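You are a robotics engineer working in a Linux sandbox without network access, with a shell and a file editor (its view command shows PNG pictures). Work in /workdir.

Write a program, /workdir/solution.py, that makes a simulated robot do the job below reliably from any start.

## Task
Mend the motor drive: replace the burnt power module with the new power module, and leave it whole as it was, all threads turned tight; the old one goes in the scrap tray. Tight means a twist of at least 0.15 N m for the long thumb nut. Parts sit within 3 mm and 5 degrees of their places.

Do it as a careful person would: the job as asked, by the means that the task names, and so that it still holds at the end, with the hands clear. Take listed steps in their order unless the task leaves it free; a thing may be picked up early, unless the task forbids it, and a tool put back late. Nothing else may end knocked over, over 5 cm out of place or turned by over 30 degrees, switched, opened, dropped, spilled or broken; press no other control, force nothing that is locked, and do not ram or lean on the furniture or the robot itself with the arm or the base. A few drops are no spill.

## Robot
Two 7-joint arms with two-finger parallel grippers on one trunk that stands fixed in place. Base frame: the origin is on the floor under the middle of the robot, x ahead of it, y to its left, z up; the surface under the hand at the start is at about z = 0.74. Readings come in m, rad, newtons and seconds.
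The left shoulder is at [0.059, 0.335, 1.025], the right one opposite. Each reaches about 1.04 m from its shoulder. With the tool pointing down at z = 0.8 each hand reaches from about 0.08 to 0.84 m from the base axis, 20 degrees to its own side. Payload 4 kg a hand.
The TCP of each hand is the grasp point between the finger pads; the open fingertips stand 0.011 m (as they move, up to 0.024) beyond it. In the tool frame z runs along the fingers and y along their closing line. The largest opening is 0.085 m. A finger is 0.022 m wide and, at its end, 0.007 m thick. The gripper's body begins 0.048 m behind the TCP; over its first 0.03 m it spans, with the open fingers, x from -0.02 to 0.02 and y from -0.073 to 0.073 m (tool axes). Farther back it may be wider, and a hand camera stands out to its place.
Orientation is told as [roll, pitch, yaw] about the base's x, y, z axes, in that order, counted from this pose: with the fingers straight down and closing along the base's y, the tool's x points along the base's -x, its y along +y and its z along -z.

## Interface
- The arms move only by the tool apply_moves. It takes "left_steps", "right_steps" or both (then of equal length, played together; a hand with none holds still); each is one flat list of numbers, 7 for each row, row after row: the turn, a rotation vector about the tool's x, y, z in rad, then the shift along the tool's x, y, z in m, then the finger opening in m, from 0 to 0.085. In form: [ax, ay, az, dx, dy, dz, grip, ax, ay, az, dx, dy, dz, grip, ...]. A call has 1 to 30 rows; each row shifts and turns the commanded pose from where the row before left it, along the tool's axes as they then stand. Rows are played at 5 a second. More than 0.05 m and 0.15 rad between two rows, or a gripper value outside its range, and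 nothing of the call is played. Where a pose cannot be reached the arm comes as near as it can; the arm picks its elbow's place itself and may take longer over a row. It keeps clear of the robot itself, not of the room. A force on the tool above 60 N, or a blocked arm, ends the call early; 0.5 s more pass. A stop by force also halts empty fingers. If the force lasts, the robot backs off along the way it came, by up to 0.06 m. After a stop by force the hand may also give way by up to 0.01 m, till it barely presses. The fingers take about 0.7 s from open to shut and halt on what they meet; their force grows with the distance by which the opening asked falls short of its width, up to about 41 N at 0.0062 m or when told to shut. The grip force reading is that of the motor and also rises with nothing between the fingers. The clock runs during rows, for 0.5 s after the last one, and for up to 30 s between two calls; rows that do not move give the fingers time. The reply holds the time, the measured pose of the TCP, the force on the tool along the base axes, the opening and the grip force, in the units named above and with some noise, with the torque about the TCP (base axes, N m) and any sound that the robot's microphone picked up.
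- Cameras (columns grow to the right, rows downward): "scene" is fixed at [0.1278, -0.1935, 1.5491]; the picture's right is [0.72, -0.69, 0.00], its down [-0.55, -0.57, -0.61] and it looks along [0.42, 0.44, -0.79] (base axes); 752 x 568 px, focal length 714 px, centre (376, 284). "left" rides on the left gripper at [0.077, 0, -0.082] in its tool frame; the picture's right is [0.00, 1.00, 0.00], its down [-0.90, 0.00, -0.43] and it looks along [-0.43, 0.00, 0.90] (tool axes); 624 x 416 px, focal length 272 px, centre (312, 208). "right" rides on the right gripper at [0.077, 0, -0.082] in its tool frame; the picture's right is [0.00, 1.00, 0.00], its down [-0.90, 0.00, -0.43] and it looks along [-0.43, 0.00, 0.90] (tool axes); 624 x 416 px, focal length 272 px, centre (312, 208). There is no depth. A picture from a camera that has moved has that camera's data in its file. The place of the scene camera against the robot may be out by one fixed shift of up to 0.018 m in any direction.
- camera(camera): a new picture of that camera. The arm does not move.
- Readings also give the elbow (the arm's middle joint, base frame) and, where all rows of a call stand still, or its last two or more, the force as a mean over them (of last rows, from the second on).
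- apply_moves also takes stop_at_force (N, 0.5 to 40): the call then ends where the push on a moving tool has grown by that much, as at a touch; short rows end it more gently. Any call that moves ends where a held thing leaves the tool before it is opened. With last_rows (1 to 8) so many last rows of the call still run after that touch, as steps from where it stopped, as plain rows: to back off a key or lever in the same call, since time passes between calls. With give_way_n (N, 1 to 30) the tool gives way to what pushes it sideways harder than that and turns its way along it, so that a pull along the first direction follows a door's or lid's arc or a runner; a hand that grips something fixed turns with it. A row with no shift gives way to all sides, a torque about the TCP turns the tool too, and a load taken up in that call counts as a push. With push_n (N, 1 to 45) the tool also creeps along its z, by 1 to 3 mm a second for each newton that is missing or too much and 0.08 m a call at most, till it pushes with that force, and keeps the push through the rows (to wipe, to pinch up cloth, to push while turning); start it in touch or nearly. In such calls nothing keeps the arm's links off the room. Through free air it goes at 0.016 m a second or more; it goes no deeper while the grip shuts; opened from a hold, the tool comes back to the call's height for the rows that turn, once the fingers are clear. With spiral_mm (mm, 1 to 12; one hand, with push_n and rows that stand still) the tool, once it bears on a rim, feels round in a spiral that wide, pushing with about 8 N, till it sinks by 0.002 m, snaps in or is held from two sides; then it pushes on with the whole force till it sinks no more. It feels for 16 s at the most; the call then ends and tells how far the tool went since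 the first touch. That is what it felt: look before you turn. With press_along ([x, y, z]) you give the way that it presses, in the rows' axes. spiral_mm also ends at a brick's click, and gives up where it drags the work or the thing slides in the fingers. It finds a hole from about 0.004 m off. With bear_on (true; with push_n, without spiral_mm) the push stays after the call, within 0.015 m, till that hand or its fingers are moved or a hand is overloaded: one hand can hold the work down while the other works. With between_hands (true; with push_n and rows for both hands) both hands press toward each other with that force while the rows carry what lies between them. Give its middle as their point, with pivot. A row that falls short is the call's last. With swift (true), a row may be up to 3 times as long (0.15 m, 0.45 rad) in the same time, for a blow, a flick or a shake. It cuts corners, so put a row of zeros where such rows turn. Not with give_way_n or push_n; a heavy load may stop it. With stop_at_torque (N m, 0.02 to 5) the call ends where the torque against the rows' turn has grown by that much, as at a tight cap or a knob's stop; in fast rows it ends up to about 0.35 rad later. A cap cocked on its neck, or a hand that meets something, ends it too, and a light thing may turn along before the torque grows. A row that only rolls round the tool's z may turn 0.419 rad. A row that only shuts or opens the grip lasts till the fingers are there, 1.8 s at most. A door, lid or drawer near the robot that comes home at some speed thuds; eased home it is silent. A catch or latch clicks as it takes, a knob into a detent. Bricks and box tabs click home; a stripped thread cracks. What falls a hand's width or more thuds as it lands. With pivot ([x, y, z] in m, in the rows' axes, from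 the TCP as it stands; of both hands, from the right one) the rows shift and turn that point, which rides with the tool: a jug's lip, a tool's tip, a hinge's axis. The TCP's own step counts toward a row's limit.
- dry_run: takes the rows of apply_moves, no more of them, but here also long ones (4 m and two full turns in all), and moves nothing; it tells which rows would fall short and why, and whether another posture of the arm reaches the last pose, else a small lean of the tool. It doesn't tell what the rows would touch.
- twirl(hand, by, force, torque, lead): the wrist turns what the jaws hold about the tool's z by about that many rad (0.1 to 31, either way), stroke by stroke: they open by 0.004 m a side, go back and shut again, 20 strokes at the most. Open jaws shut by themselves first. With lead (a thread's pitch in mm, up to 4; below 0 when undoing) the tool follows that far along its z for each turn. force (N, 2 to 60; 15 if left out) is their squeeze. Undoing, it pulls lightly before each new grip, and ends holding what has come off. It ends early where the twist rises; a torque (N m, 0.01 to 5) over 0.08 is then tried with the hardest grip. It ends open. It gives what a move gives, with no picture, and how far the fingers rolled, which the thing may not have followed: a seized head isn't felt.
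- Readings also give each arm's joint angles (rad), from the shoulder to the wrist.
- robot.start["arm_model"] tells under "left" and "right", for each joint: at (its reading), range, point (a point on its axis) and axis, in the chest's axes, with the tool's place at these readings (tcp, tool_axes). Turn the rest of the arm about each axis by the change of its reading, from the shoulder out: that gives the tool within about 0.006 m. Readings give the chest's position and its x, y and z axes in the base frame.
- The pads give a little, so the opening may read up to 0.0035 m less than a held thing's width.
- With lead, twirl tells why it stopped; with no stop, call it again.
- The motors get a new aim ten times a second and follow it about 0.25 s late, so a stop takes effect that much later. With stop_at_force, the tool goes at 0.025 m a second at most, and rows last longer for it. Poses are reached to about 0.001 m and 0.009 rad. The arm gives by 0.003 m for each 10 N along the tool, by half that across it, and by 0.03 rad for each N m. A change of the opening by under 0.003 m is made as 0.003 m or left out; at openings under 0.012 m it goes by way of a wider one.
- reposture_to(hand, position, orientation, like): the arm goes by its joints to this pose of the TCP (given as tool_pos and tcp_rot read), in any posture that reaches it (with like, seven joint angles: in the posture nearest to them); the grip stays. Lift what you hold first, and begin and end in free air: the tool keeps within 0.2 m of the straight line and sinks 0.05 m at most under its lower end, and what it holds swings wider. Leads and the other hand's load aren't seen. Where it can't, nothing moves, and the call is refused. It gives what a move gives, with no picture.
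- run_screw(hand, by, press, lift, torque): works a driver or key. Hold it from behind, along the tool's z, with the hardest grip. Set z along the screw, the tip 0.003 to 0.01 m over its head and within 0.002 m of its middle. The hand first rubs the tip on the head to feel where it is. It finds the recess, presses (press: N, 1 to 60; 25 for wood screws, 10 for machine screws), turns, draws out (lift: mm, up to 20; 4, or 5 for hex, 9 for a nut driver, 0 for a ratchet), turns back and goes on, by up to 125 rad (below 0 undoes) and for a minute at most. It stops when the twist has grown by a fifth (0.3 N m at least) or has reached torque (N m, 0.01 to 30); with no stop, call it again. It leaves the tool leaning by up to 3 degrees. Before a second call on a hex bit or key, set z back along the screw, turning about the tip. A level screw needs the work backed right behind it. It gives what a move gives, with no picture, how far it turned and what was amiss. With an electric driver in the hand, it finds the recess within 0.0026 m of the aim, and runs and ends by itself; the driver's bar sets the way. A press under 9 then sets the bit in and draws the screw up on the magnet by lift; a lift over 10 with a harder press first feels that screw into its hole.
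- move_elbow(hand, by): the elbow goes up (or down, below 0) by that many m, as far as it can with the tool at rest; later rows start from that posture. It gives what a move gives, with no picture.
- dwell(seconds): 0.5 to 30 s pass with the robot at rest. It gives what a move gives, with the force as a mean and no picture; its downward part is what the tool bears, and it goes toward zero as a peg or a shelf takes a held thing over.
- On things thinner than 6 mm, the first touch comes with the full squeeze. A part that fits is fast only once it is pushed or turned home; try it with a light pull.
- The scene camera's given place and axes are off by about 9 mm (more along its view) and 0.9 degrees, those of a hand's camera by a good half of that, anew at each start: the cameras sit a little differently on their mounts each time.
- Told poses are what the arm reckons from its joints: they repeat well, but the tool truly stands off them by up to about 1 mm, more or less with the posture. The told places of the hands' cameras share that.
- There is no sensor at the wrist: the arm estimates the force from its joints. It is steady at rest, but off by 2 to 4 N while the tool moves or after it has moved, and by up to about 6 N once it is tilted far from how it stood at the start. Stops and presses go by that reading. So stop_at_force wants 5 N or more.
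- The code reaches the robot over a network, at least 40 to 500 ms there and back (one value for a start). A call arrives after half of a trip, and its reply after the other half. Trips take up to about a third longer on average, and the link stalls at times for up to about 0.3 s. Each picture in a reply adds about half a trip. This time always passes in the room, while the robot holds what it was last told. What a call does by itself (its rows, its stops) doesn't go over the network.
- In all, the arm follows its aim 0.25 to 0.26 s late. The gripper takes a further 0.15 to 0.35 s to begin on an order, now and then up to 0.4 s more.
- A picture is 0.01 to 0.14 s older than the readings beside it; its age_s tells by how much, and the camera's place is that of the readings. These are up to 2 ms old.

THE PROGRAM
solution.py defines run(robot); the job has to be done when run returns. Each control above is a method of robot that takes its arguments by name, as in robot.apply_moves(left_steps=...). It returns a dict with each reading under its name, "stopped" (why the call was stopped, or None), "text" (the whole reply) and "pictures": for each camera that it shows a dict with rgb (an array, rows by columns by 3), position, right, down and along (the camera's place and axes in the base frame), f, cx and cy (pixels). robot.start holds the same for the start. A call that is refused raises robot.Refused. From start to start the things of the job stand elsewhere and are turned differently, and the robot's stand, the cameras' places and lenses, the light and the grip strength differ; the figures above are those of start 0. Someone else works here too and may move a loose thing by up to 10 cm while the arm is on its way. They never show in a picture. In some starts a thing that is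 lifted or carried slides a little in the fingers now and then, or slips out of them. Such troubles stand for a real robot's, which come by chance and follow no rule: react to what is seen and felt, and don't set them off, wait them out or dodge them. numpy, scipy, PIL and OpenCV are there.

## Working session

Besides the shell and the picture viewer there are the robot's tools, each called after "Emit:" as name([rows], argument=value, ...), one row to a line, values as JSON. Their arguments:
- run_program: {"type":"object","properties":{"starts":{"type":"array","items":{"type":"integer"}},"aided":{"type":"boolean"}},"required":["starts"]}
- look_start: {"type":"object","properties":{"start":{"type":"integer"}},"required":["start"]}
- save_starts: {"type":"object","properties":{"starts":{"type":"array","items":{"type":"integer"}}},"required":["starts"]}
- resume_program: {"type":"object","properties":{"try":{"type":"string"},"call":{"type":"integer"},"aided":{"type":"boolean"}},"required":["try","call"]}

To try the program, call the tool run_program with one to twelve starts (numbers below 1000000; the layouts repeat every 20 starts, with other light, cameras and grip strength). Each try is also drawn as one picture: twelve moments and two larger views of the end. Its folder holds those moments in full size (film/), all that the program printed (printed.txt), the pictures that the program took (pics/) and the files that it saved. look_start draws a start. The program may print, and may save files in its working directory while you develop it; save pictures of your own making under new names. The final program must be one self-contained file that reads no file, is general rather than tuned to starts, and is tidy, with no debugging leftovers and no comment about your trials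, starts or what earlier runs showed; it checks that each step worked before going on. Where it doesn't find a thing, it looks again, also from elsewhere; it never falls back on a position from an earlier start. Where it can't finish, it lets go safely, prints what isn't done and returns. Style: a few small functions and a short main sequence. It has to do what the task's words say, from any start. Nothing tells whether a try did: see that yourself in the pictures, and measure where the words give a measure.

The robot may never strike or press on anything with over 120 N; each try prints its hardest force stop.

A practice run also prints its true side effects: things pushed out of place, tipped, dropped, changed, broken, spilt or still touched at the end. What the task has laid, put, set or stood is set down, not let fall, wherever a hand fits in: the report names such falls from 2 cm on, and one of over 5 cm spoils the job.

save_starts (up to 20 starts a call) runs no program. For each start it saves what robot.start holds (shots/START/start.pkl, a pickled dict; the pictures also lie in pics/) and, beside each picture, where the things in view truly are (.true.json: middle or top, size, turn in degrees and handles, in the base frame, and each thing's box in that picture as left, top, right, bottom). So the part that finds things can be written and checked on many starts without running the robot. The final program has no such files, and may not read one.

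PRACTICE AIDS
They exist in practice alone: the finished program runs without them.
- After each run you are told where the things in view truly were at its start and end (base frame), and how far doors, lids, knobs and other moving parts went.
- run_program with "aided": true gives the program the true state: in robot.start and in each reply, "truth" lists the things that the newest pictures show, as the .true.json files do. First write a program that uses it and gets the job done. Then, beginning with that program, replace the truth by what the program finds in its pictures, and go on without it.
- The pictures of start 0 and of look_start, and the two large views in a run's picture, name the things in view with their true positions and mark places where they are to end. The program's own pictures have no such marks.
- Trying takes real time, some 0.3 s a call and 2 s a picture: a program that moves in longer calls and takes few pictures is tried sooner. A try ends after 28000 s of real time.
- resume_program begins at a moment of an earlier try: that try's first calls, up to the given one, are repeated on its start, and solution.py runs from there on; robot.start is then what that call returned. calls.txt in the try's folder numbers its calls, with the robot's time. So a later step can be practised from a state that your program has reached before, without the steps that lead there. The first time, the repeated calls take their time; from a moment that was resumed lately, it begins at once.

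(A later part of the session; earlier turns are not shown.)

Emit:
run_program(starts=[40,41,43,44,45,47,50,51,54,56,58,59], aided=true)

```text
start 40: the program ran to its end; ended at 689 s after 141 calls; force stops 0; side effects: none; picture: runs/016_start40/film.png
truly, at the start (base frame, m): motor drive base middle [0.484, 0.062, 0.764], turned -72.0 degrees; new power module middle [0.51, -0.106, 0.749], turned -88.0 degrees; module cooler middle [0.484, 0.062, 0.788], turned -72.0 degrees; long thumb nut middle [0.47, 0.104, 0.796], turned -72.0 degrees; long thumb nut middle [0.497, 0.02, 0.796], turned -72.0 degrees; scrap top [0.484, 0.276, 0.744], turned -66.0 degrees; scrap tray middle [0.484, 0.276, 0.754], turned -66.0 degrees; radio module middle [0.58, 0.475, 0.749], turned -90.0 degrees; yellow patch lead middle [0.513, -0.312, 0.743]; clip-in fan middle [0.65, 0.465, 0.749], turned -90.0 degrees; yellow patch plug middle [0.623, -0.288, 0.746], turned -90.0 degrees; four-pole plug middle [0.575, 0.535, 0.751], turned -90.0 degrees; yellow patch plug middle [0.623, -0.336, 0.746], turned -90.0 degrees; three-pole plug middle [0.64, 0.535, 0.751], turned -90.0 degrees; stub antenna middle [0.695, 0.557, 0.772], turned 90.0 degrees; red patch plug middle [0.623, -0.392, 0.746], turned -90.0 degrees
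truly, at the end (base frame, m): motor drive base middle [0.482, 0.062, 0.764], turned -72.0 degrees; new power module middle [0.51, -0.106, 0.749], turned -88.0 degrees; module cooler middle [0.523, 0.076, 0.776], turned -42.0 degrees; long thumb nut middle [0.371, -0.001, 0.757], turned -160.0 degrees; long thumb nut middle [0.4, -0.08, 0.757], turned -132.0 degrees; burnt power module middle [0.482, 0.062, 0.764], turned -71.0 degrees; scrap top [0.484, 0.276, 0.744], turned -66.0 degrees; red patch lead middle [0.514, -0.416, 0.743]; radio module middle [0.58, 0.475, 0.749], turned -90.0 degrees; yellow patch lead middle [0.513, -0.312, 0.743]; green patch plug middle [0.623, -0.494, 0.746], turned -90.0 degrees; red patch plug middle [0.623, -0.44, 0.746], turned -90.0 degrees; scrap tray middle [0.484, 0.276, 0.754], turned -66.0 degrees; red patch plug middle [0.623, -0.392, 0.746], turned -90.0 degrees; clip-in fan middle [0.65, 0.465, 0.749], turned -90.0 degrees; yellow patch plug middle [0.623, -0.336, 0.746], turned -90.0 degrees
[88] Trying again: the thumb nut slipped out of the fingers.
[131] Trying again: the cooler slipped out of the fingers.
[139] Stopped: there is no way to move the cooler.
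[141] Not done: scrap the burnt module.
[141] Not done: put in the new module.
[141] Not done: put back the cooler and tighten its nuts.

start 41: the program ran to its end; ended at 1707 s after 588 calls; force stops 0; side effects: none; picture: runs/016_start41/film.png
truly, at the start (base frame, m): motor drive base middle [0.643, -0.081, 0.764], turned -142.0 degrees; new power module middle [0.498, -0.183, 0.749], turned -85.0 degrees; module cooler middle [0.643, -0.081, 0.788], turned -142.0 degrees; long thumb nut middle [0.677, -0.054, 0.796], turned -142.0 degrees; long thumb nut middle [0.608, -0.109, 0.796], turned -142.0 degrees; burnt power module middle [0.643, -0.081, 0.764], turned -142.0 degrees; scrap top [0.383, 0.062, 0.744], turned 166.0 degrees; yellow patch plug middle [0.573, -0.388, 0.746], turned -90.0 degrees; yellow patch lead middle [0.464, -0.412, 0.743]; yellow patch plug middle [0.573, -0.436, 0.746], turned -90.0 degrees; red patch plug middle [0.573, -0.492, 0.746], turned -90.0 degrees; red patch lead middle [0.464, -0.516, 0.743]; scrap tray middle [0.383, 0.062, 0.754], turned 166.0 degrees; red patch plug middle [0.573, -0.54, 0.746], turned -90.0 degrees; green patch plug middle [0.573, -0.594, 0.746], turned -90.0 degrees; radio module middle [0.53, 0.375, 0.749], turned -90.0 degrees
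truly, at the end (base frame, m): motor drive base middle [0.64, -0.08, 0.764], turned -146.0 degrees; new power module middle [0.64, -0.08, 0.764], turned -146.0 degrees; module cooler middle [0.641, -0.079, 0.788], turned -146.0 degrees; long thumb nut middle [0.604, -0.104, 0.797], turned 96.0 degrees; long thumb nut middle [0.677, -0.055, 0.796], turned 36.0 degrees; burnt power module middle [0.383, 0.062, 0.753], turned -105.0 degrees; scrap top [0.383, 0.062, 0.744], turned 166.0 degrees; red patch lead middle [0.464, -0.516, 0.743]; yellow patch lead middle [0.464, -0.412, 0.743]; red patch plug middle [0.573, -0.492, 0.746], turned -90.0 degrees; yellow patch plug middle [0.573, -0.436, 0.746], turned -90.0 degrees; red patch plug middle [0.573, -0.54, 0.746], turned -90.0 degrees; yellow patch plug middle [0.573, -0.388, 0.746], turned -90.0 degrees; green patch plug middle [0.573, -0.594, 0.746], turned -90.0 degrees
[132] Trying again: the burnt power module slipped out of the fingers.
[154] Trying again: the burnt power module slipped out of the fingers.
[176] Trying again: the burnt power module slipped out of the fingers.
[198] Trying again: the burnt power module slipped out of the fingers.
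[241] Trying again: the new power module slipped out of the fingers.
[356] Trying again: the thumb nut is not where it was.

start 43: the program ran to its end; ended at 901 s after 245 calls; force stops 0; side effects: none; picture: runs/016_start43/film.png
truly, at the start (base frame, m): motor drive base middle [0.478, 0.075, 0.764], turned -62.0 degrees; new power module middle [0.449, -0.055, 0.749], turned -78.0 degrees; module cooler middle [0.478, 0.075, 0.788], turned -62.0 degrees; long thumb nut middle [0.457, 0.114, 0.796], turned -62.0 degrees; long thumb nut middle [0.499, 0.036, 0.796], turned -62.0 degrees; burnt power module middle [0.478, 0.075, 0.764], turned -62.0 degrees; scrap top [0.601, 0.302, 0.744], turned -112.0 degrees; radio module middle [0.58, 0.525, 0.749], turned -90.0 degrees; scrap tray middle [0.601, 0.302, 0.754], turned -112.0 degrees; clip-in fan middle [0.65, 0.515, 0.749], turned -90.0 degrees; four-pole plug middle [0.575, 0.585, 0.751], turned -90.0 degrees; three-pole plug middle [0.64, 0.585, 0.751], turned -90.0 degrees; stub antenna middle [0.695, 0.607, 0.772], turned 90.0 degrees; yellow patch lead middle [0.513, -0.262, 0.743]; brass thumb nut middle [0.695, 0.645, 0.755], turned 90.0 degrees; yellow patch plug middle [0.623, -0.238, 0.746], turned -90.0 degrees
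truly, at the end (base frame, m): motor drive base middle [0.476, 0.065, 0.764], turned -54.0 degrees; new power module middle [0.449, -0.055, 0.749], turned -78.0 degrees; module cooler middle [0.457, 0.166, 0.765], turned 0.0 degrees; long thumb nut middle [0.56, -0.06, 0.757], turned -40.0 degrees; long thumb nut middle [0.38, 0.2, 0.757], turned 44.0 degrees; burnt power module middle [0.476, 0.066, 0.764], turned -54.0 degrees; red patch lead middle [0.514, -0.366, 0.743]; radio module middle [0.58, 0.525, 0.749], turned -90.0 degrees; four-pole plug middle [0.575, 0.585, 0.751], turned -90.0 degrees; green patch plug middle [0.623, -0.444, 0.746], turned -90.0 degrees; red patch plug middle [0.623, -0.39, 0.746], turned -90.0 degrees; clip-in fan middle [0.65, 0.515, 0.749], turned -90.0 degrees; three-pole plug middle [0.64, 0.585, 0.751], turned -90.0 degrees; red patch plug middle [0.623, -0.342, 0.746], turned -90.0 degrees; yellow patch lead middle [0.513, -0.262, 0.743]; scrap tray middle [0.601, 0.302, 0.754], turned -112.0 degrees
[61] Trying again: the thumb nut slipped out of the fingers.
[129] Trying again: the thumb nut slipped out of the fingers.
[152] Trying again: the thumb nut slipped out of the fingers.
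[182] Trying again: the thumb nut slipped out of the fingers.
[235] Trying again: the cooler slipped out of the fingers.
[243] Stopped: there is no way to move the cooler.
[245] Not done: scrap the burnt module.
[245] Not done: put in the new module.
[245] Not done: put back the cooler and tighten its nuts.

start 44: the program ran to its end; ended at 1903 s after 675 calls; force stops 0; side effects: none; picture: runs/016_start44/film.png
truly, at the start (base frame, m): motor drive base middle [0.444, -0.043, 0.764], turned -132.0 degrees; new power module middle [0.438, -0.188, 0.749], turned -99.0 degrees; module cooler middle [0.444, -0.043, 0.788], turned -132.0 degrees; long thumb nut middle [0.473, -0.01, 0.796], turned -132.0 degrees; long thumb nut middle [0.414, -0.075, 0.796], turned -132.0 degrees; burnt power module middle [0.444, -0.043, 0.764], turned -132.0 degrees; scrap top [0.442, 0.196, 0.744], turned -82.0 degrees; yellow patch plug middle [0.573, -0.338, 0.746], turned -90.0 degrees; yellow patch plug middle [0.573, -0.386, 0.746], turned -90.0 degrees; yellow patch lead middle [0.464, -0.362, 0.743]; red patch plug middle [0.573, -0.442, 0.746], turned -90.0 degrees; scrap tray middle [0.442, 0.196, 0.754], turned -82.0 degrees; red patch lead middle [0.464, -0.466, 0.743]; red patch plug middle [0.573, -0.49, 0.746], turned -90.0 degrees; green patch plug middle [0.573, -0.544, 0.746], turned -90.0 degrees; radio module middle [0.53, 0.425, 0.749], turned -90.0 degrees
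truly, at the end (base frame, m): motor drive base middle [0.441, -0.041, 0.764], turned -134.0 degrees; new power module middle [0.441, -0.041, 0.764], turned -134.0 degrees; module cooler middle [0.442, -0.041, 0.788], turned -135.0 degrees; long thumb nut middle [0.472, -0.009, 0.797], turned -121.0 degrees; long thumb nut middle [0.411, -0.073, 0.796], turned 43.0 degrees; burnt power module middle [0.441, 0.195, 0.753], turned -172.0 degrees; scrap top [0.442, 0.196, 0.744], turned -82.0 degrees; red patch lead middle [0.464, -0.466, 0.743]; four-pole plug middle [0.525, 0.485, 0.751], turned -90.0 degrees; radio module middle [0.53, 0.425, 0.749], turned -90.0 degrees; yellow patch lead middle [0.464, -0.362, 0.743]; red patch plug middle [0.573, -0.49, 0.746], turned -90.0 degrees; red patch plug middle [0.573, -0.442, 0.746], turned -90.0 degrees; green patch plug middle [0.573, -0.544, 0.746], turned -90.0 degrees; three-pole plug middle [0.59, 0.485, 0.751], turned -90.0 degrees; yellow patch plug middle [0.573, -0.386, 0.746], turned -90.0 degrees
[88] Trying again: the thumb nut slipped out of the fingers.
[145] Trying again: the new power module is not where it was.
[219] Trying again: the thumb nut slipped out of the fingers.
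[241] Trying again: the thumb nut slipped out of the fingers.
[255] Trying again: the thumb nut was met too early.
[268] Trying again: the thumb nut was met too early.
[281] Trying again: the thumb nut was met too early.
[294] Trying again: the thumb nut was met too early.
[307] Trying again: the thumb nut was met too early.
[320] Trying again: the thumb nut was met too early.
[333] Trying again: the thumb nut was met too early.
[346] Trying again: the thumb nut was met too early.
[359] Trying again: the thumb nut was met too early.
[382] Trying again: the thumb nut slipped out of the fingers.
[464] Trying again: the thumb nut slipped out of the fingers.

start 45: the program ran to its end; ended at 2427 s after 1204 calls; force stops 29, the hardest at 80 N; side effects: none; picture: runs/016_start45/film.png
truly, at the start (base frame, m): motor drive base middle [0.61, -0.017, 0.764], turned -113.0 degrees; new power module middle [0.481, -0.153, 0.749], turned -103.0 degrees; module cooler middle [0.61, -0.017, 0.788], turned -113.0 degrees; long thumb nut middle [0.627, 0.023, 0.796], turned -113.0 degrees; long thumb nut middle [0.593, -0.058, 0.796], turned -113.0 degrees; burnt power module middle [0.61, -0.017, 0.764], turned -113.0 degrees; scrap top [0.557, 0.231, 0.744], turned -88.0 degrees; yellow patch lead middle [0.464, -0.362, 0.743]; yellow patch plug middle [0.573, -0.338, 0.746], turned -90.0 degrees; yellow patch plug middle [0.573, -0.386, 0.746], turned -90.0 degrees; scrap tray middle [0.557, 0.231, 0.754], turned -88.0 degrees; red patch plug middle [0.573, -0.442, 0.746], turned -90.0 degrees; red patch lead middle [0.464, -0.466, 0.743]; red patch plug middle [0.573, -0.49, 0.746], turned -90.0 degrees; green patch plug middle [0.573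, -0.544, 0.746], turned -90.0 degrees; radio module middle [0.53, 0.425, 0.749], turned -90.0 degrees
truly, at the end (base frame, m): motor drive base middle [0.497, 0.131, 0.764], turned -94.0 degrees; new power module middle [0.481, -0.153, 0.749], turned -103.0 degrees; module cooler middle [0.457, 0.114, 0.782], turned -38.0 degrees; long thumb nut middle [0.42, -0.05, 0.757], turned -164.0 degrees; long thumb nut middle [0.407, -0.018, 0.752], turned -136.0 degrees; burnt power module middle [0.497, 0.131, 0.764], turned -94.0 degrees; scrap top [0.554, 0.262, 0.744], turned -96.0 degrees; red patch lead middle [0.464, -0.466, 0.743]; yellow patch lead middle [0.464, -0.362, 0.743]; red patch plug middle [0.573, -0.49, 0.746], turned -90.0 degrees; red patch plug middle [0.573, -0.442, 0.746], turned -90.0 degrees; green patch plug middle [0.573, -0.544, 0.746], turned -90.0 degrees; yellow patch plug middle [0.573, -0.386, 0.746], turned -90.0 degrees; clip-in fan middle [0.6, 0.415, 0.749], turned -90.0 degrees; yellow patch plug middle [0.573, -0.338, 0.746], turned -90.0 degrees; scrap tray middle [0.554, 0.262, 0.754], turned -96.0 degrees
was stopped.
[577] Trying again: the right arm was stopped.
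[590] Trying again: the thumb nut is not where it was.
[605] Trying again: the thumb nut was met too early.
[620] Trying again: the thumb nut was met too early.
[635] Trying again: the thumb nut was met too early.
[650] Trying again: the thumb nut was met too early.
[665] Trying again: the thumb nut was met too early.
[681] Trying again: the thumb nut has moved.
[691] Trying again: the thumb nut was met too early.
[706] Trying again: the thumb nut was met too early.
[721] Trying again: the thumb nut was met too early.
[736] Trying again: the thumb nut was met too early.
[807] Trying again: the motor drive is not where it was.
[825] Trying again: the motor drive was met too early.
[838] Trying again: the motor drive was met too early.
[851] Trying again: the motor drive was met too early.
[864] Trying again: the motor drive was met too early.
[877] Trying again: the motor drive was met too early.
[890] Trying again: the motor drive was met too early.
[903] Trying again: the motor drive was met too early.
[916] Trying again: the motor drive was met too early.
[929] Trying again: the motor drive was met too early.
[942] Trying again: the motor drive was met too early.
[955] Trying again: the motor drive was met too early.
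[968] Trying again: the motor drive was met too early.
[981] Trying again: the motor drive was met too early.
[994] Trying again: the motor drive was met too early.
[1007] Trying again: the motor drive was met too early.
[1020] Trying again: the motor drive was met too early.
[1033] Trying again: the motor drive was met too early.
[1046] Trying again: the motor drive was met too early.
[1059] Trying again: the motor drive was met too early.
[1072] Trying again: the motor drive was met too early.
[1085] Trying again: the motor drive was met too early.
[1098] Trying again: the motor drive was met too early.
[1111] Trying again: the motor drive was met too early.
[1124] Trying again: the motor drive was met too early.
[1137] Trying again: the motor drive was met too early.
[1150] Trying again: the motor drive was met too early.
[1163] Trying again: the motor drive was met too early.
[1176] Trying again: the motor drive was met too early.
[1189] Trying again: the motor drive was met too early.
[1202] Trying again: the motor drive was met too early.
[1204] Not done: scrap the burnt module.
[1204] Not done: put in the new module.
[1204] Not done: put back the cooler and tighten its nuts.

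start 47: the program ran to its end; ended at 1142 s after 363 calls; force stops 0; side effects: none; picture: runs/016_start47/film.png
truly, at the start (base frame, m): motor drive base middle [0.516, 0.028, 0.764], turned -41.0 degrees; new power module middle [0.631, -0.123, 0.749], turned -66.0 degrees; module cooler middle [0.516, 0.028, 0.788], turned -41.0 degrees; long thumb nut middle [0.483, 0.057, 0.796], turned -41.0 degrees; long thumb nut middle [0.549, -0.001, 0.796], turned -41.0 degrees; burnt power module middle [0.516, 0.028, 0.764], turned -41.0 degrees; scrap top [0.536, 0.252, 0.744], turned -86.0 degrees; scrap tray middle [0.536, 0.252, 0.754], turned -86.0 degrees; yellow patch plug middle [0.572, -0.288, 0.746], turned -90.0 degrees; yellow patch lead middle [0.463, -0.312, 0.743]; yellow patch plug middle [0.572, -0.336, 0.746], turned -90.0 degrees; red patch plug middle [0.572, -0.392, 0.746], turned -90.0 degrees; radio module middle [0.531, 0.475, 0.749], turned -90.0 degrees; clip-in fan middle [0.601, 0.465, 0.749], turned -90.0 degrees; red patch lead middle [0.463, -0.416, 0.743]; red patch plug middle [0.572, -0.44, 0.746], turned -90.0 degrees
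truly, at the end (base frame, m): motor drive base middle [0.515, 0.027, 0.764], turned -41.0 degrees; module cooler middle [0.514, 0.027, 0.788], turned -41.0 degrees; long thumb nut middle [0.482, 0.056, 0.797], turned 96.0 degrees; long thumb nut middle [0.52, -0.083, 0.752], turned 41.0 degrees; burnt power module middle [0.536, 0.252, 0.753], turned 4.0 degrees; scrap top [0.536, 0.252, 0.744], turned -86.0 degrees; red patch lead middle [0.463, -0.416, 0.743]; radio module middle [0.531, 0.475, 0.749], turned -90.0 degrees; four-pole plug middle [0.526, 0.535, 0.751], turned -90.0 degrees; green patch plug middle [0.573, -0.494, 0.746], turned -90.0 degrees; red patch plug middle [0.572, -0.44, 0.746], turned -90.0 degrees; three-pole plug middle [0.591, 0.535, 0.751], turned -90.0 degrees; red patch plug middle [0.572, -0.392, 0.746], turned -90.0 degrees; clip-in fan middle [0.601, 0.465, 0.749], turned -90.0 degrees; yellow patch lead middle [0.463, -0.312, 0.743]; yellow patch plug middle [0.572, -0.336, 0.746], turned -90.0 degrees
[171] Trying again: the cooler is not where it was.
[215] Trying again: the thumb nut slipped out of the fingers.
[259] Trying again: the thumb nut slipped out of the fingers.
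[347] Trying again: the thumb nut slipped out of the fingers.
[361] Stopped: there is no way to move the thumb nut.
[363] Not done: put back the cooler and tighten its nuts.

start 50: the program ran to its end; ended at 1425 s after 439 calls; force stops 0; side effects: none; picture: runs/016_start50/film.png
truly, at the start (base frame, m): motor drive base middle [0.479, 0.161, 0.764], turned -96.0 degrees; new power module middle [0.522, -0.096, 0.749], turned -86.0 degrees; module cooler middle [0.479, 0.161, 0.788], turned -96.0 degrees; long thumb nut middle [0.483, 0.204, 0.796], turned -96.0 degrees; long thumb nut middle [0.474, 0.117, 0.796], turned -96.0 degrees; scrap top [0.632, 0.168, 0.744], turned -97.0 degrees; radio module middle [0.581, 0.425, 0.749], turned -90.0 degrees; four-pole plug middle [0.576, 0.485, 0.751], turned -90.0 degrees; clip-in fan middle [0.651, 0.415, 0.749], turned -90.0 degrees; three-pole plug middle [0.641, 0.485, 0.751], turned -90.0 degrees; stub antenna middle [0.696, 0.507, 0.772], turned 90.0 degrees; brass thumb nut middle [0.695, 0.545, 0.755], turned 90.0 degrees; node chassis middle [0.6, 0.61, 0.761], turned -90.0 degrees; scrap tray middle [0.632, 0.168, 0.754], turned -97.0 degrees; peg block middle [0.695, 0.585, 0.748], turned -90.0 degrees; yellow patch lead middle [0.513, -0.362, 0.743]
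truly, at the end (base frame, m): motor drive base middle [0.477, 0.16, 0.764], turned -97.0 degrees; new power module middle [0.478, 0.16, 0.764], turned -97.0 degrees; module cooler middle [0.478, 0.159, 0.788], turned -97.0 degrees; long thumb nut middle [0.483, 0.203, 0.797], turned 10.0 degrees; long thumb nut middle [0.472, 0.116, 0.796], turned 3.0 degrees; burnt power module middle [0.633, 0.169, 0.753], turned 83.0 degrees; scrap top [0.632, 0.168, 0.744], turned -97.0 degrees; red patch lead middle [0.513, -0.466, 0.743]; yellow patch lead middle [0.513, -0.362, 0.743]; red patch plug middle [0.622, -0.49, 0.746], turned -90.0 degrees; red patch plug middle [0.622, -0.442, 0.746], turned -90.0 degrees; green patch plug middle [0.623, -0.544, 0.746], turned -90.0 degrees; yellow patch plug middle [0.622, -0.386, 0.746], turned -90.0 degrees; yellow patch plug middle [0.622, -0.338, 0.746], turned -90.0 degrees
[60] Trying again: the thumb nut slipped out of the fingers.
[158] Trying again: the burnt power module slipped out of the fingers.

start 51: the program ran to its end; ended at 1741 s after 622 calls; force stops 0; side effects: none; picture: runs/016_start51/film.png
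truly, at the start (base frame, m): motor drive base middle [0.399, 0.015, 0.764], turned -95.0 degrees; new power module middle [0.503, -0.195, 0.749], turned -80.0 degrees; module cooler middle [0.399, 0.015, 0.788], turned -95.0 degrees; long thumb nut middle [0.403, 0.059, 0.796], turned -95.0 degrees; long thumb nut middle [0.396, -0.029, 0.796], turned -95.0 degrees; burnt power module middle [0.399, 0.015, 0.764], turned -95.0 degrees; scrap top [0.438, 0.229, 0.744], turned -119.0 degrees; scrap tray middle [0.438, 0.229, 0.754], turned -119.0 degrees; yellow patch plug middle [0.523, -0.338, 0.746], turned -90.0 degrees; radio module middle [0.48, 0.425, 0.749], turned -90.0 degrees; clip-in fan middle [0.55, 0.415, 0.749], turned -90.0 degrees; yellow patch plug middle [0.523, -0.386, 0.746], turned -90.0 degrees; yellow patch lead middle [0.414, -0.362, 0.743]; four-pole plug middle [0.475, 0.485, 0.751], turned -90.0 degrees; three-pole plug middle [0.54, 0.485, 0.751], turned -90.0 degrees; stub antenna middle [0.595, 0.507, 0.772], turned 90.0 degrees
truly, at the end (base frame, m): motor drive base middle [0.408, 0.077, 0.764], turned -96.0 degrees; new power module middle [0.408, 0.077, 0.764], turned -97.0 degrees; module cooler middle [0.408, 0.077, 0.788], turned -96.0 degrees; long thumb nut middle [0.403, 0.034, 0.797], turned -43.0 degrees; long thumb nut middle [0.413, 0.121, 0.796], turned 23.0 degrees; burnt power module middle [0.437, 0.23, 0.753], turned -29.0 degrees; scrap top [0.438, 0.229, 0.744], turned -119.0 degrees; four-pole plug middle [0.475, 0.485, 0.751], turned -90.0 degrees; red patch lead middle [0.414, -0.466, 0.743]; radio module middle [0.48, 0.425, 0.749], turned -90.0 degrees; red patch plug middle [0.523, -0.49, 0.746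], turned -90.0 degrees; red patch plug middle [0.523, -0.442, 0.746], turned -90.0 degrees; three-pole plug middle [0.54, 0.485, 0.751], turned -90.0 degrees; green patch plug middle [0.523, -0.544, 0.746], turned -90.0 degrees; yellow patch lead middle [0.414, -0.362, 0.743]; yellow patch plug middle [0.523, -0.386, 0.746], turned -90.0 degrees
[60] Trying again: the thumb nut slipped out of the fingers.
[88] Trying again: the thumb nut slipped out of the fingers.
[165] Trying again: the burnt power module slipped out of the fingers.
[228] Trying again: the cooler slipped out of the fingers.
[250] Trying again: the cooler slipped out of the fingers.
[353] Trying again: the thumb nut slipped out of the fingers.
[376] Trying again: the thumb nut slipped out of the fingers.

start 54: the program ran to its end; ended at 1418 s after 432 calls; force stops 0; side effects: none; picture: runs/016_start54/film.png
truly, at the start (base frame, m): motor drive base middle [0.49, 0.097, 0.764], turned -57.0 degrees; new power module middle [0.595, -0.154, 0.749], turned -85.0 degrees; module cooler middle [0.49, 0.097, 0.788], turned -57.0 degrees; long thumb nut middle [0.466, 0.134, 0.796], turned -57.0 degrees; long thumb nut middle [0.514, 0.06, 0.796], turned -57.0 degrees; burnt power module middle [0.49, 0.097, 0.764], turned -57.0 degrees; scrap top [0.724, 0.209, 0.744], turned -79.0 degrees; radio module middle [0.63, 0.425, 0.749], turned -90.0 degrees; four-pole plug middle [0.625, 0.485, 0.751], turned -90.0 degrees; clip-in fan middle [0.7, 0.415, 0.749], turned -90.0 degrees; three-pole plug middle [0.69, 0.485, 0.751], turned -90.0 degrees; yellow patch lead middle [0.564, -0.362, 0.743]; yellow patch plug middle [0.673, -0.338, 0.746], turned -90.0 degrees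; stub antenna middle [0.745, 0.507, 0.772], turned 90.0 degrees; scrap tray middle [0.724, 0.209, 0.754], turned -79.0 degrees; yellow patch plug middle [0.673, -0.386, 0.746], turned -90.0 degrees
truly, at the end (base frame, m): motor drive base middle [0.49, 0.098, 0.764], turned -57.0 degrees; module cooler middle [0.49, 0.098, 0.788], turned -57.0 degrees; long thumb nut middle [0.514, 0.061, 0.797], turned 42.0 degrees; long thumb nut middle [0.466, 0.135, 0.796], turned 155.0 degrees; burnt power module middle [0.725, 0.207, 0.753], turned 101.0 degrees; scrap top [0.724, 0.209, 0.744], turned -79.0 degrees; red patch lead middle [0.564, -0.466, 0.743]; yellow patch lead middle [0.564, -0.362, 0.743]; four-pole plug middle [0.625, 0.485, 0.751], turned -90.0 degrees; radio module middle [0.63, 0.425, 0.749], turned -90.0 degrees; red patch plug middle [0.673, -0.49, 0.746], turned -90.0 degrees; red patch plug middle [0.673, -0.442, 0.746], turned -90.0 degrees; green patch plug middle [0.673, -0.544, 0.746], turned -90.0 degrees; yellow patch plug middle [0.673, -0.386, 0.746], turned -90.0 degrees; three-pole plug middle [0.69, 0.485, 0.751], turned -90.0 degrees; node chassis middle [0.65, 0.61, 0.761], turned -90.0 degrees
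[61] Trying again: the thumb nut slipped out of the fingers.
[150] Trying again: the thumb nut slipped out of the fingers.

start 56: the program ran to its end; ended at 1060 s after 281 calls; force stops 0; side effects: none; picture: runs/016_start56/film.png
truly, at the start (base frame, m): motor drive base middle [0.46, -0.097, 0.764], turned -59.0 degrees; new power module middle [0.547, -0.293, 0.749], turned -85.0 degrees; module cooler middle [0.46, -0.097, 0.788], turned -59.0 degrees; long thumb nut middle [0.438, -0.059, 0.796], turned -59.0 degrees; long thumb nut middle [0.483, -0.135, 0.796], turned -59.0 degrees; burnt power module middle [0.46, -0.097, 0.764], turned -59.0 degrees; scrap top [0.483, 0.1, 0.744], turned -95.0 degrees; scrap tray middle [0.483, 0.1, 0.754], turned -95.0 degrees; yellow patch plug middle [0.573, -0.438, 0.746], turned -90.0 degrees; yellow patch lead middle [0.464, -0.462, 0.743]; yellow patch plug middle [0.573, -0.486, 0.746], turned -90.0 degrees; radio module middle [0.53, 0.325, 0.749], turned -90.0 degrees; red patch plug middle [0.573, -0.542, 0.746], turned -90.0 degrees; clip-in fan middle [0.6, 0.315, 0.749], turned -90.0 degrees; red patch lead middle [0.464, -0.566, 0.743]; motor drive leaflet middle [0.78, -0.079, 0.873], turned -88.0 degrees
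truly, at the end (base frame, m): motor drive base middle [0.46, -0.098, 0.764], turned -59.0 degrees; new power module middle [0.46, -0.098, 0.764], turned -59.0 degrees; module cooler middle [0.424, -0.027, 0.78], turned -31.0 degrees; long thumb nut middle [0.571, -0.041, 0.757], turned 99.0 degrees; long thumb nut middle [0.361, -0.179, 0.757], turned -176.0 degrees; burnt power module middle [0.483, 0.099, 0.753], turned 86.0 degrees; scrap top [0.483, 0.1, 0.744], turned -95.0 degrees; yellow patch lead middle [0.464, -0.462, 0.743]; red patch lead middle [0.464, -0.566, 0.743]; yellow patch plug middle [0.573, -0.486, 0.746], turned -90.0 degrees; yellow patch plug middle [0.573, -0.438, 0.746], turned -90.0 degrees; red patch plug middle [0.573, -0.542, 0.746], turned -90.0 degrees; red patch plug middle [0.573, -0.59, 0.746], turned -90.0 degrees; green patch plug middle [0.573, -0.644, 0.746], turned -90.0 degrees
[61] Trying again: the thumb nut slipped out of the fingers.
[215] Trying again: the cooler slipped out of the fingers.
[279] Stopped: the cooler is nowhere to be seen.
[281] Not done: put back the cooler and tighten its nuts.

start 58: the program ran to its end; ended at 804 s after 139 calls; force stops 0; side effects: none; picture: runs/016_start58/film.png
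truly, at the start (base frame, m): motor drive base middle [0.586, -0.013, 0.764], turned -154.0 degrees; new power module middle [0.399, -0.155, 0.749], turned -100.0 degrees; module cooler middle [0.586, -0.012, 0.788], turned -154.0 degrees; long thumb nut middle [0.626, 0.007, 0.796], turned -154.0 degrees; long thumb nut middle [0.547, -0.032, 0.796], turned -154.0 degrees; burnt power module middle [0.586, -0.013, 0.764], turned -154.0 degrees; scrap top [0.576, 0.16, 0.744], turned -96.0 degrees; scrap tray middle [0.576, 0.16, 0.754], turned -96.0 degrees; radio module middle [0.53, 0.425, 0.749], turned -90.0 degrees; clip-in fan middle [0.6, 0.415, 0.749], turned -90.0 degrees; yellow patch lead middle [0.464, -0.362, 0.743]; yellow patch plug middle [0.573, -0.338, 0.746], turned -90.0 degrees; yellow patch plug middle [0.573, -0.386, 0.746], turned -90.0 degrees; four-pole plug middle [0.525, 0.485, 0.751], turned -90.0 degrees; three-pole plug middle [0.59, 0.485, 0.751], turned -90.0 degrees; red patch plug middle [0.573, -0.442, 0.746], turned -90.0 degrees
truly, at the end (base frame, m): motor drive base middle [0.586, -0.012, 0.764], turned -154.0 degrees; new power module middle [0.399, -0.155, 0.749], turned -100.0 degrees; module cooler middle [0.556, 0.041, 0.765], turned -160.0 degrees; long thumb nut middle [0.44, 0.06, 0.757], turned 31.0 degrees; long thumb nut middle [0.42, -0.03, 0.757], turned 22.0 degrees; burnt power module middle [0.586, -0.012, 0.764], turned -154.0 degrees; scrap top [0.576, 0.16, 0.744], turned -96.0 degrees; red patch lead middle [0.464, -0.466, 0.743]; four-pole plug middle [0.525, 0.485, 0.751], turned -90.0 degrees; radio module middle [0.53, 0.425, 0.749], turned -90.0 degrees; yellow patch lead middle [0.464,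 -0.362, 0.743]; red patch plug middle [0.573, -0.49, 0.746], turned -90.0 degrees; red patch plug middle [0.573, -0.442, 0.746], turned -90.0 degrees; green patch plug middle [0.573, -0.544, 0.746], turned -90.0 degrees; three-pole plug middle [0.59, 0.485, 0.751], turned -90.0 degrees; yellow patch plug middle [0.573, -0.386, 0.746], turned -90.0 degrees
[111] Trying again: the cooler slipped out of the fingers.
[137] Stopped: there is no way to move the cooler.
[139] Not done: scrap the burnt module.
[139] Not done: put in the new module.
[139] Not done: put back the cooler and tighten its nuts.

start 59: the program ran to its end; ended at 1739 s after 651 calls; force stops 0; side effects: none; picture: runs/016_start59/film.png
truly, at the start (base frame, m): motor drive base middle [0.353, -0.021, 0.764], turned -114.0 degrees; new power module middle [0.336, -0.197, 0.749], turned -103.0 degrees; module cooler middle [0.353, -0.021, 0.788], turned -114.0 degrees; long thumb nut middle [0.371, 0.019, 0.796], turned -114.0 degrees; long thumb nut middle [0.336, -0.061, 0.796], turned -114.0 degrees; burnt power module middle [0.353, -0.021, 0.764], turned -114.0 degrees; scrap top [0.591, 0.028, 0.744], turned -100.0 degrees; yellow patch plug middle [0.523, -0.388, 0.746], turned -90.0 degrees; scrap tray middle [0.591, 0.028, 0.754], turned -100.0 degrees; yellow patch lead middle [0.414, -0.412, 0.743]; yellow patch plug middle [0.523, -0.436, 0.746], turned -90.0 degrees; red patch plug middle [0.523, -0.492, 0.746], turned -90.0 degrees; radio module middle [0.48, 0.375, 0.749], turned -90.0 degrees; clip-in fan middle [0.55, 0.365, 0.749], turned -90.0 degrees; red patch lead middle [0.414, -0.516, 0.743]; red patch plug middle [0.523, -0.54, 0.746],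 turned -90.0 degrees
truly, at the end (base frame, m): motor drive base middle [0.354, -0.026, 0.764], turned -112.0 degrees; new power module middle [0.355, -0.027, 0.764], turned -112.0 degrees; module cooler middle [0.355, -0.026, 0.788], turned -112.0 degrees; long thumb nut middle [0.338, -0.067, 0.797], turned 85.0 degrees; long thumb nut middle [0.371, 0.014, 0.796], turned 13.0 degrees; four-pole plug middle [0.475, 0.435, 0.751], turned -90.0 degrees; red patch lead middle [0.414, -0.516, 0.743]; yellow patch lead middle [0.414, -0.412, 0.743]; red patch plug middle [0.523, -0.492, 0.746], turned -90.0 degrees; yellow patch plug middle [0.523, -0.436, 0.746], turned -90.0 degrees; radio module middle [0.48, 0.375, 0.749], turned -90.0 degrees; red patch plug middle [0.523, -0.54, 0.746], turned -90.0 degrees; node chassis middle [0.5, 0.56, 0.761], turned -90.0 degrees; three-pole plug middle [0.54, 0.435, 0.751], turned -90.0 degrees; yellow patch plug middle [0.523, -0.388, 0.746], turned -90.0 degrees; green patch plug middle [0.523, -0.594, 0.746], turned -90.0 degrees
[63] Trying again: the thumb nut slipped out of the fingers.
[89] Trying again: the thumb nut slipped out of the fingers.
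[201] Trying again: the thumb nut slipped out of the fingers.
[223] Trying again: the thumb nut slipped out of the fingers.
[266] Trying again: the thumb nut slipped out of the fingers.
[288] Trying again: the thumb nut slipped out of the fingers.
[414] Trying again: the thumb nut slipped out of the fingers.
```

```bash
cd /workdir; ls; wc -l src/*.py; ls runs 2>/dev/null | head -50
```

```text
__pycache__
build.sh
dev
pics
runs
shots
solution.py
src
start0
tmp
  178 src/a_shapes.py
  169 src/b_vision.py
  239 src/c_scene.py
  132 src/d_arm.py
  392 src/e_job.py
   22 src/x_chaos.py
   67 src/y_tests.py
   90 src/z_dev.py
 1289 total
002_start0
003_start0
004_start0
005_start0
006_start0
007_start0
008_start0
009_start0
010_start1
010_start10
010_start2
010_start3
010_start4
010_start5
010_start6
010_start7
010_start8
010_start9
011_start0
011_start2
011_start4
011_start9
012_start0
012_start2
012_start3
012_start4
013_start1
013_start10
013_start11
013_start12
013_start13
013_start5
013_start6
013_start7
013_start8
013_start9
014_start14
014_start15
014_start16
014_start17
014_start18
014_start19
014_start2
015_start14
015_start15
015_start16
015_start19
015_start2
015_start21
015_start26
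```

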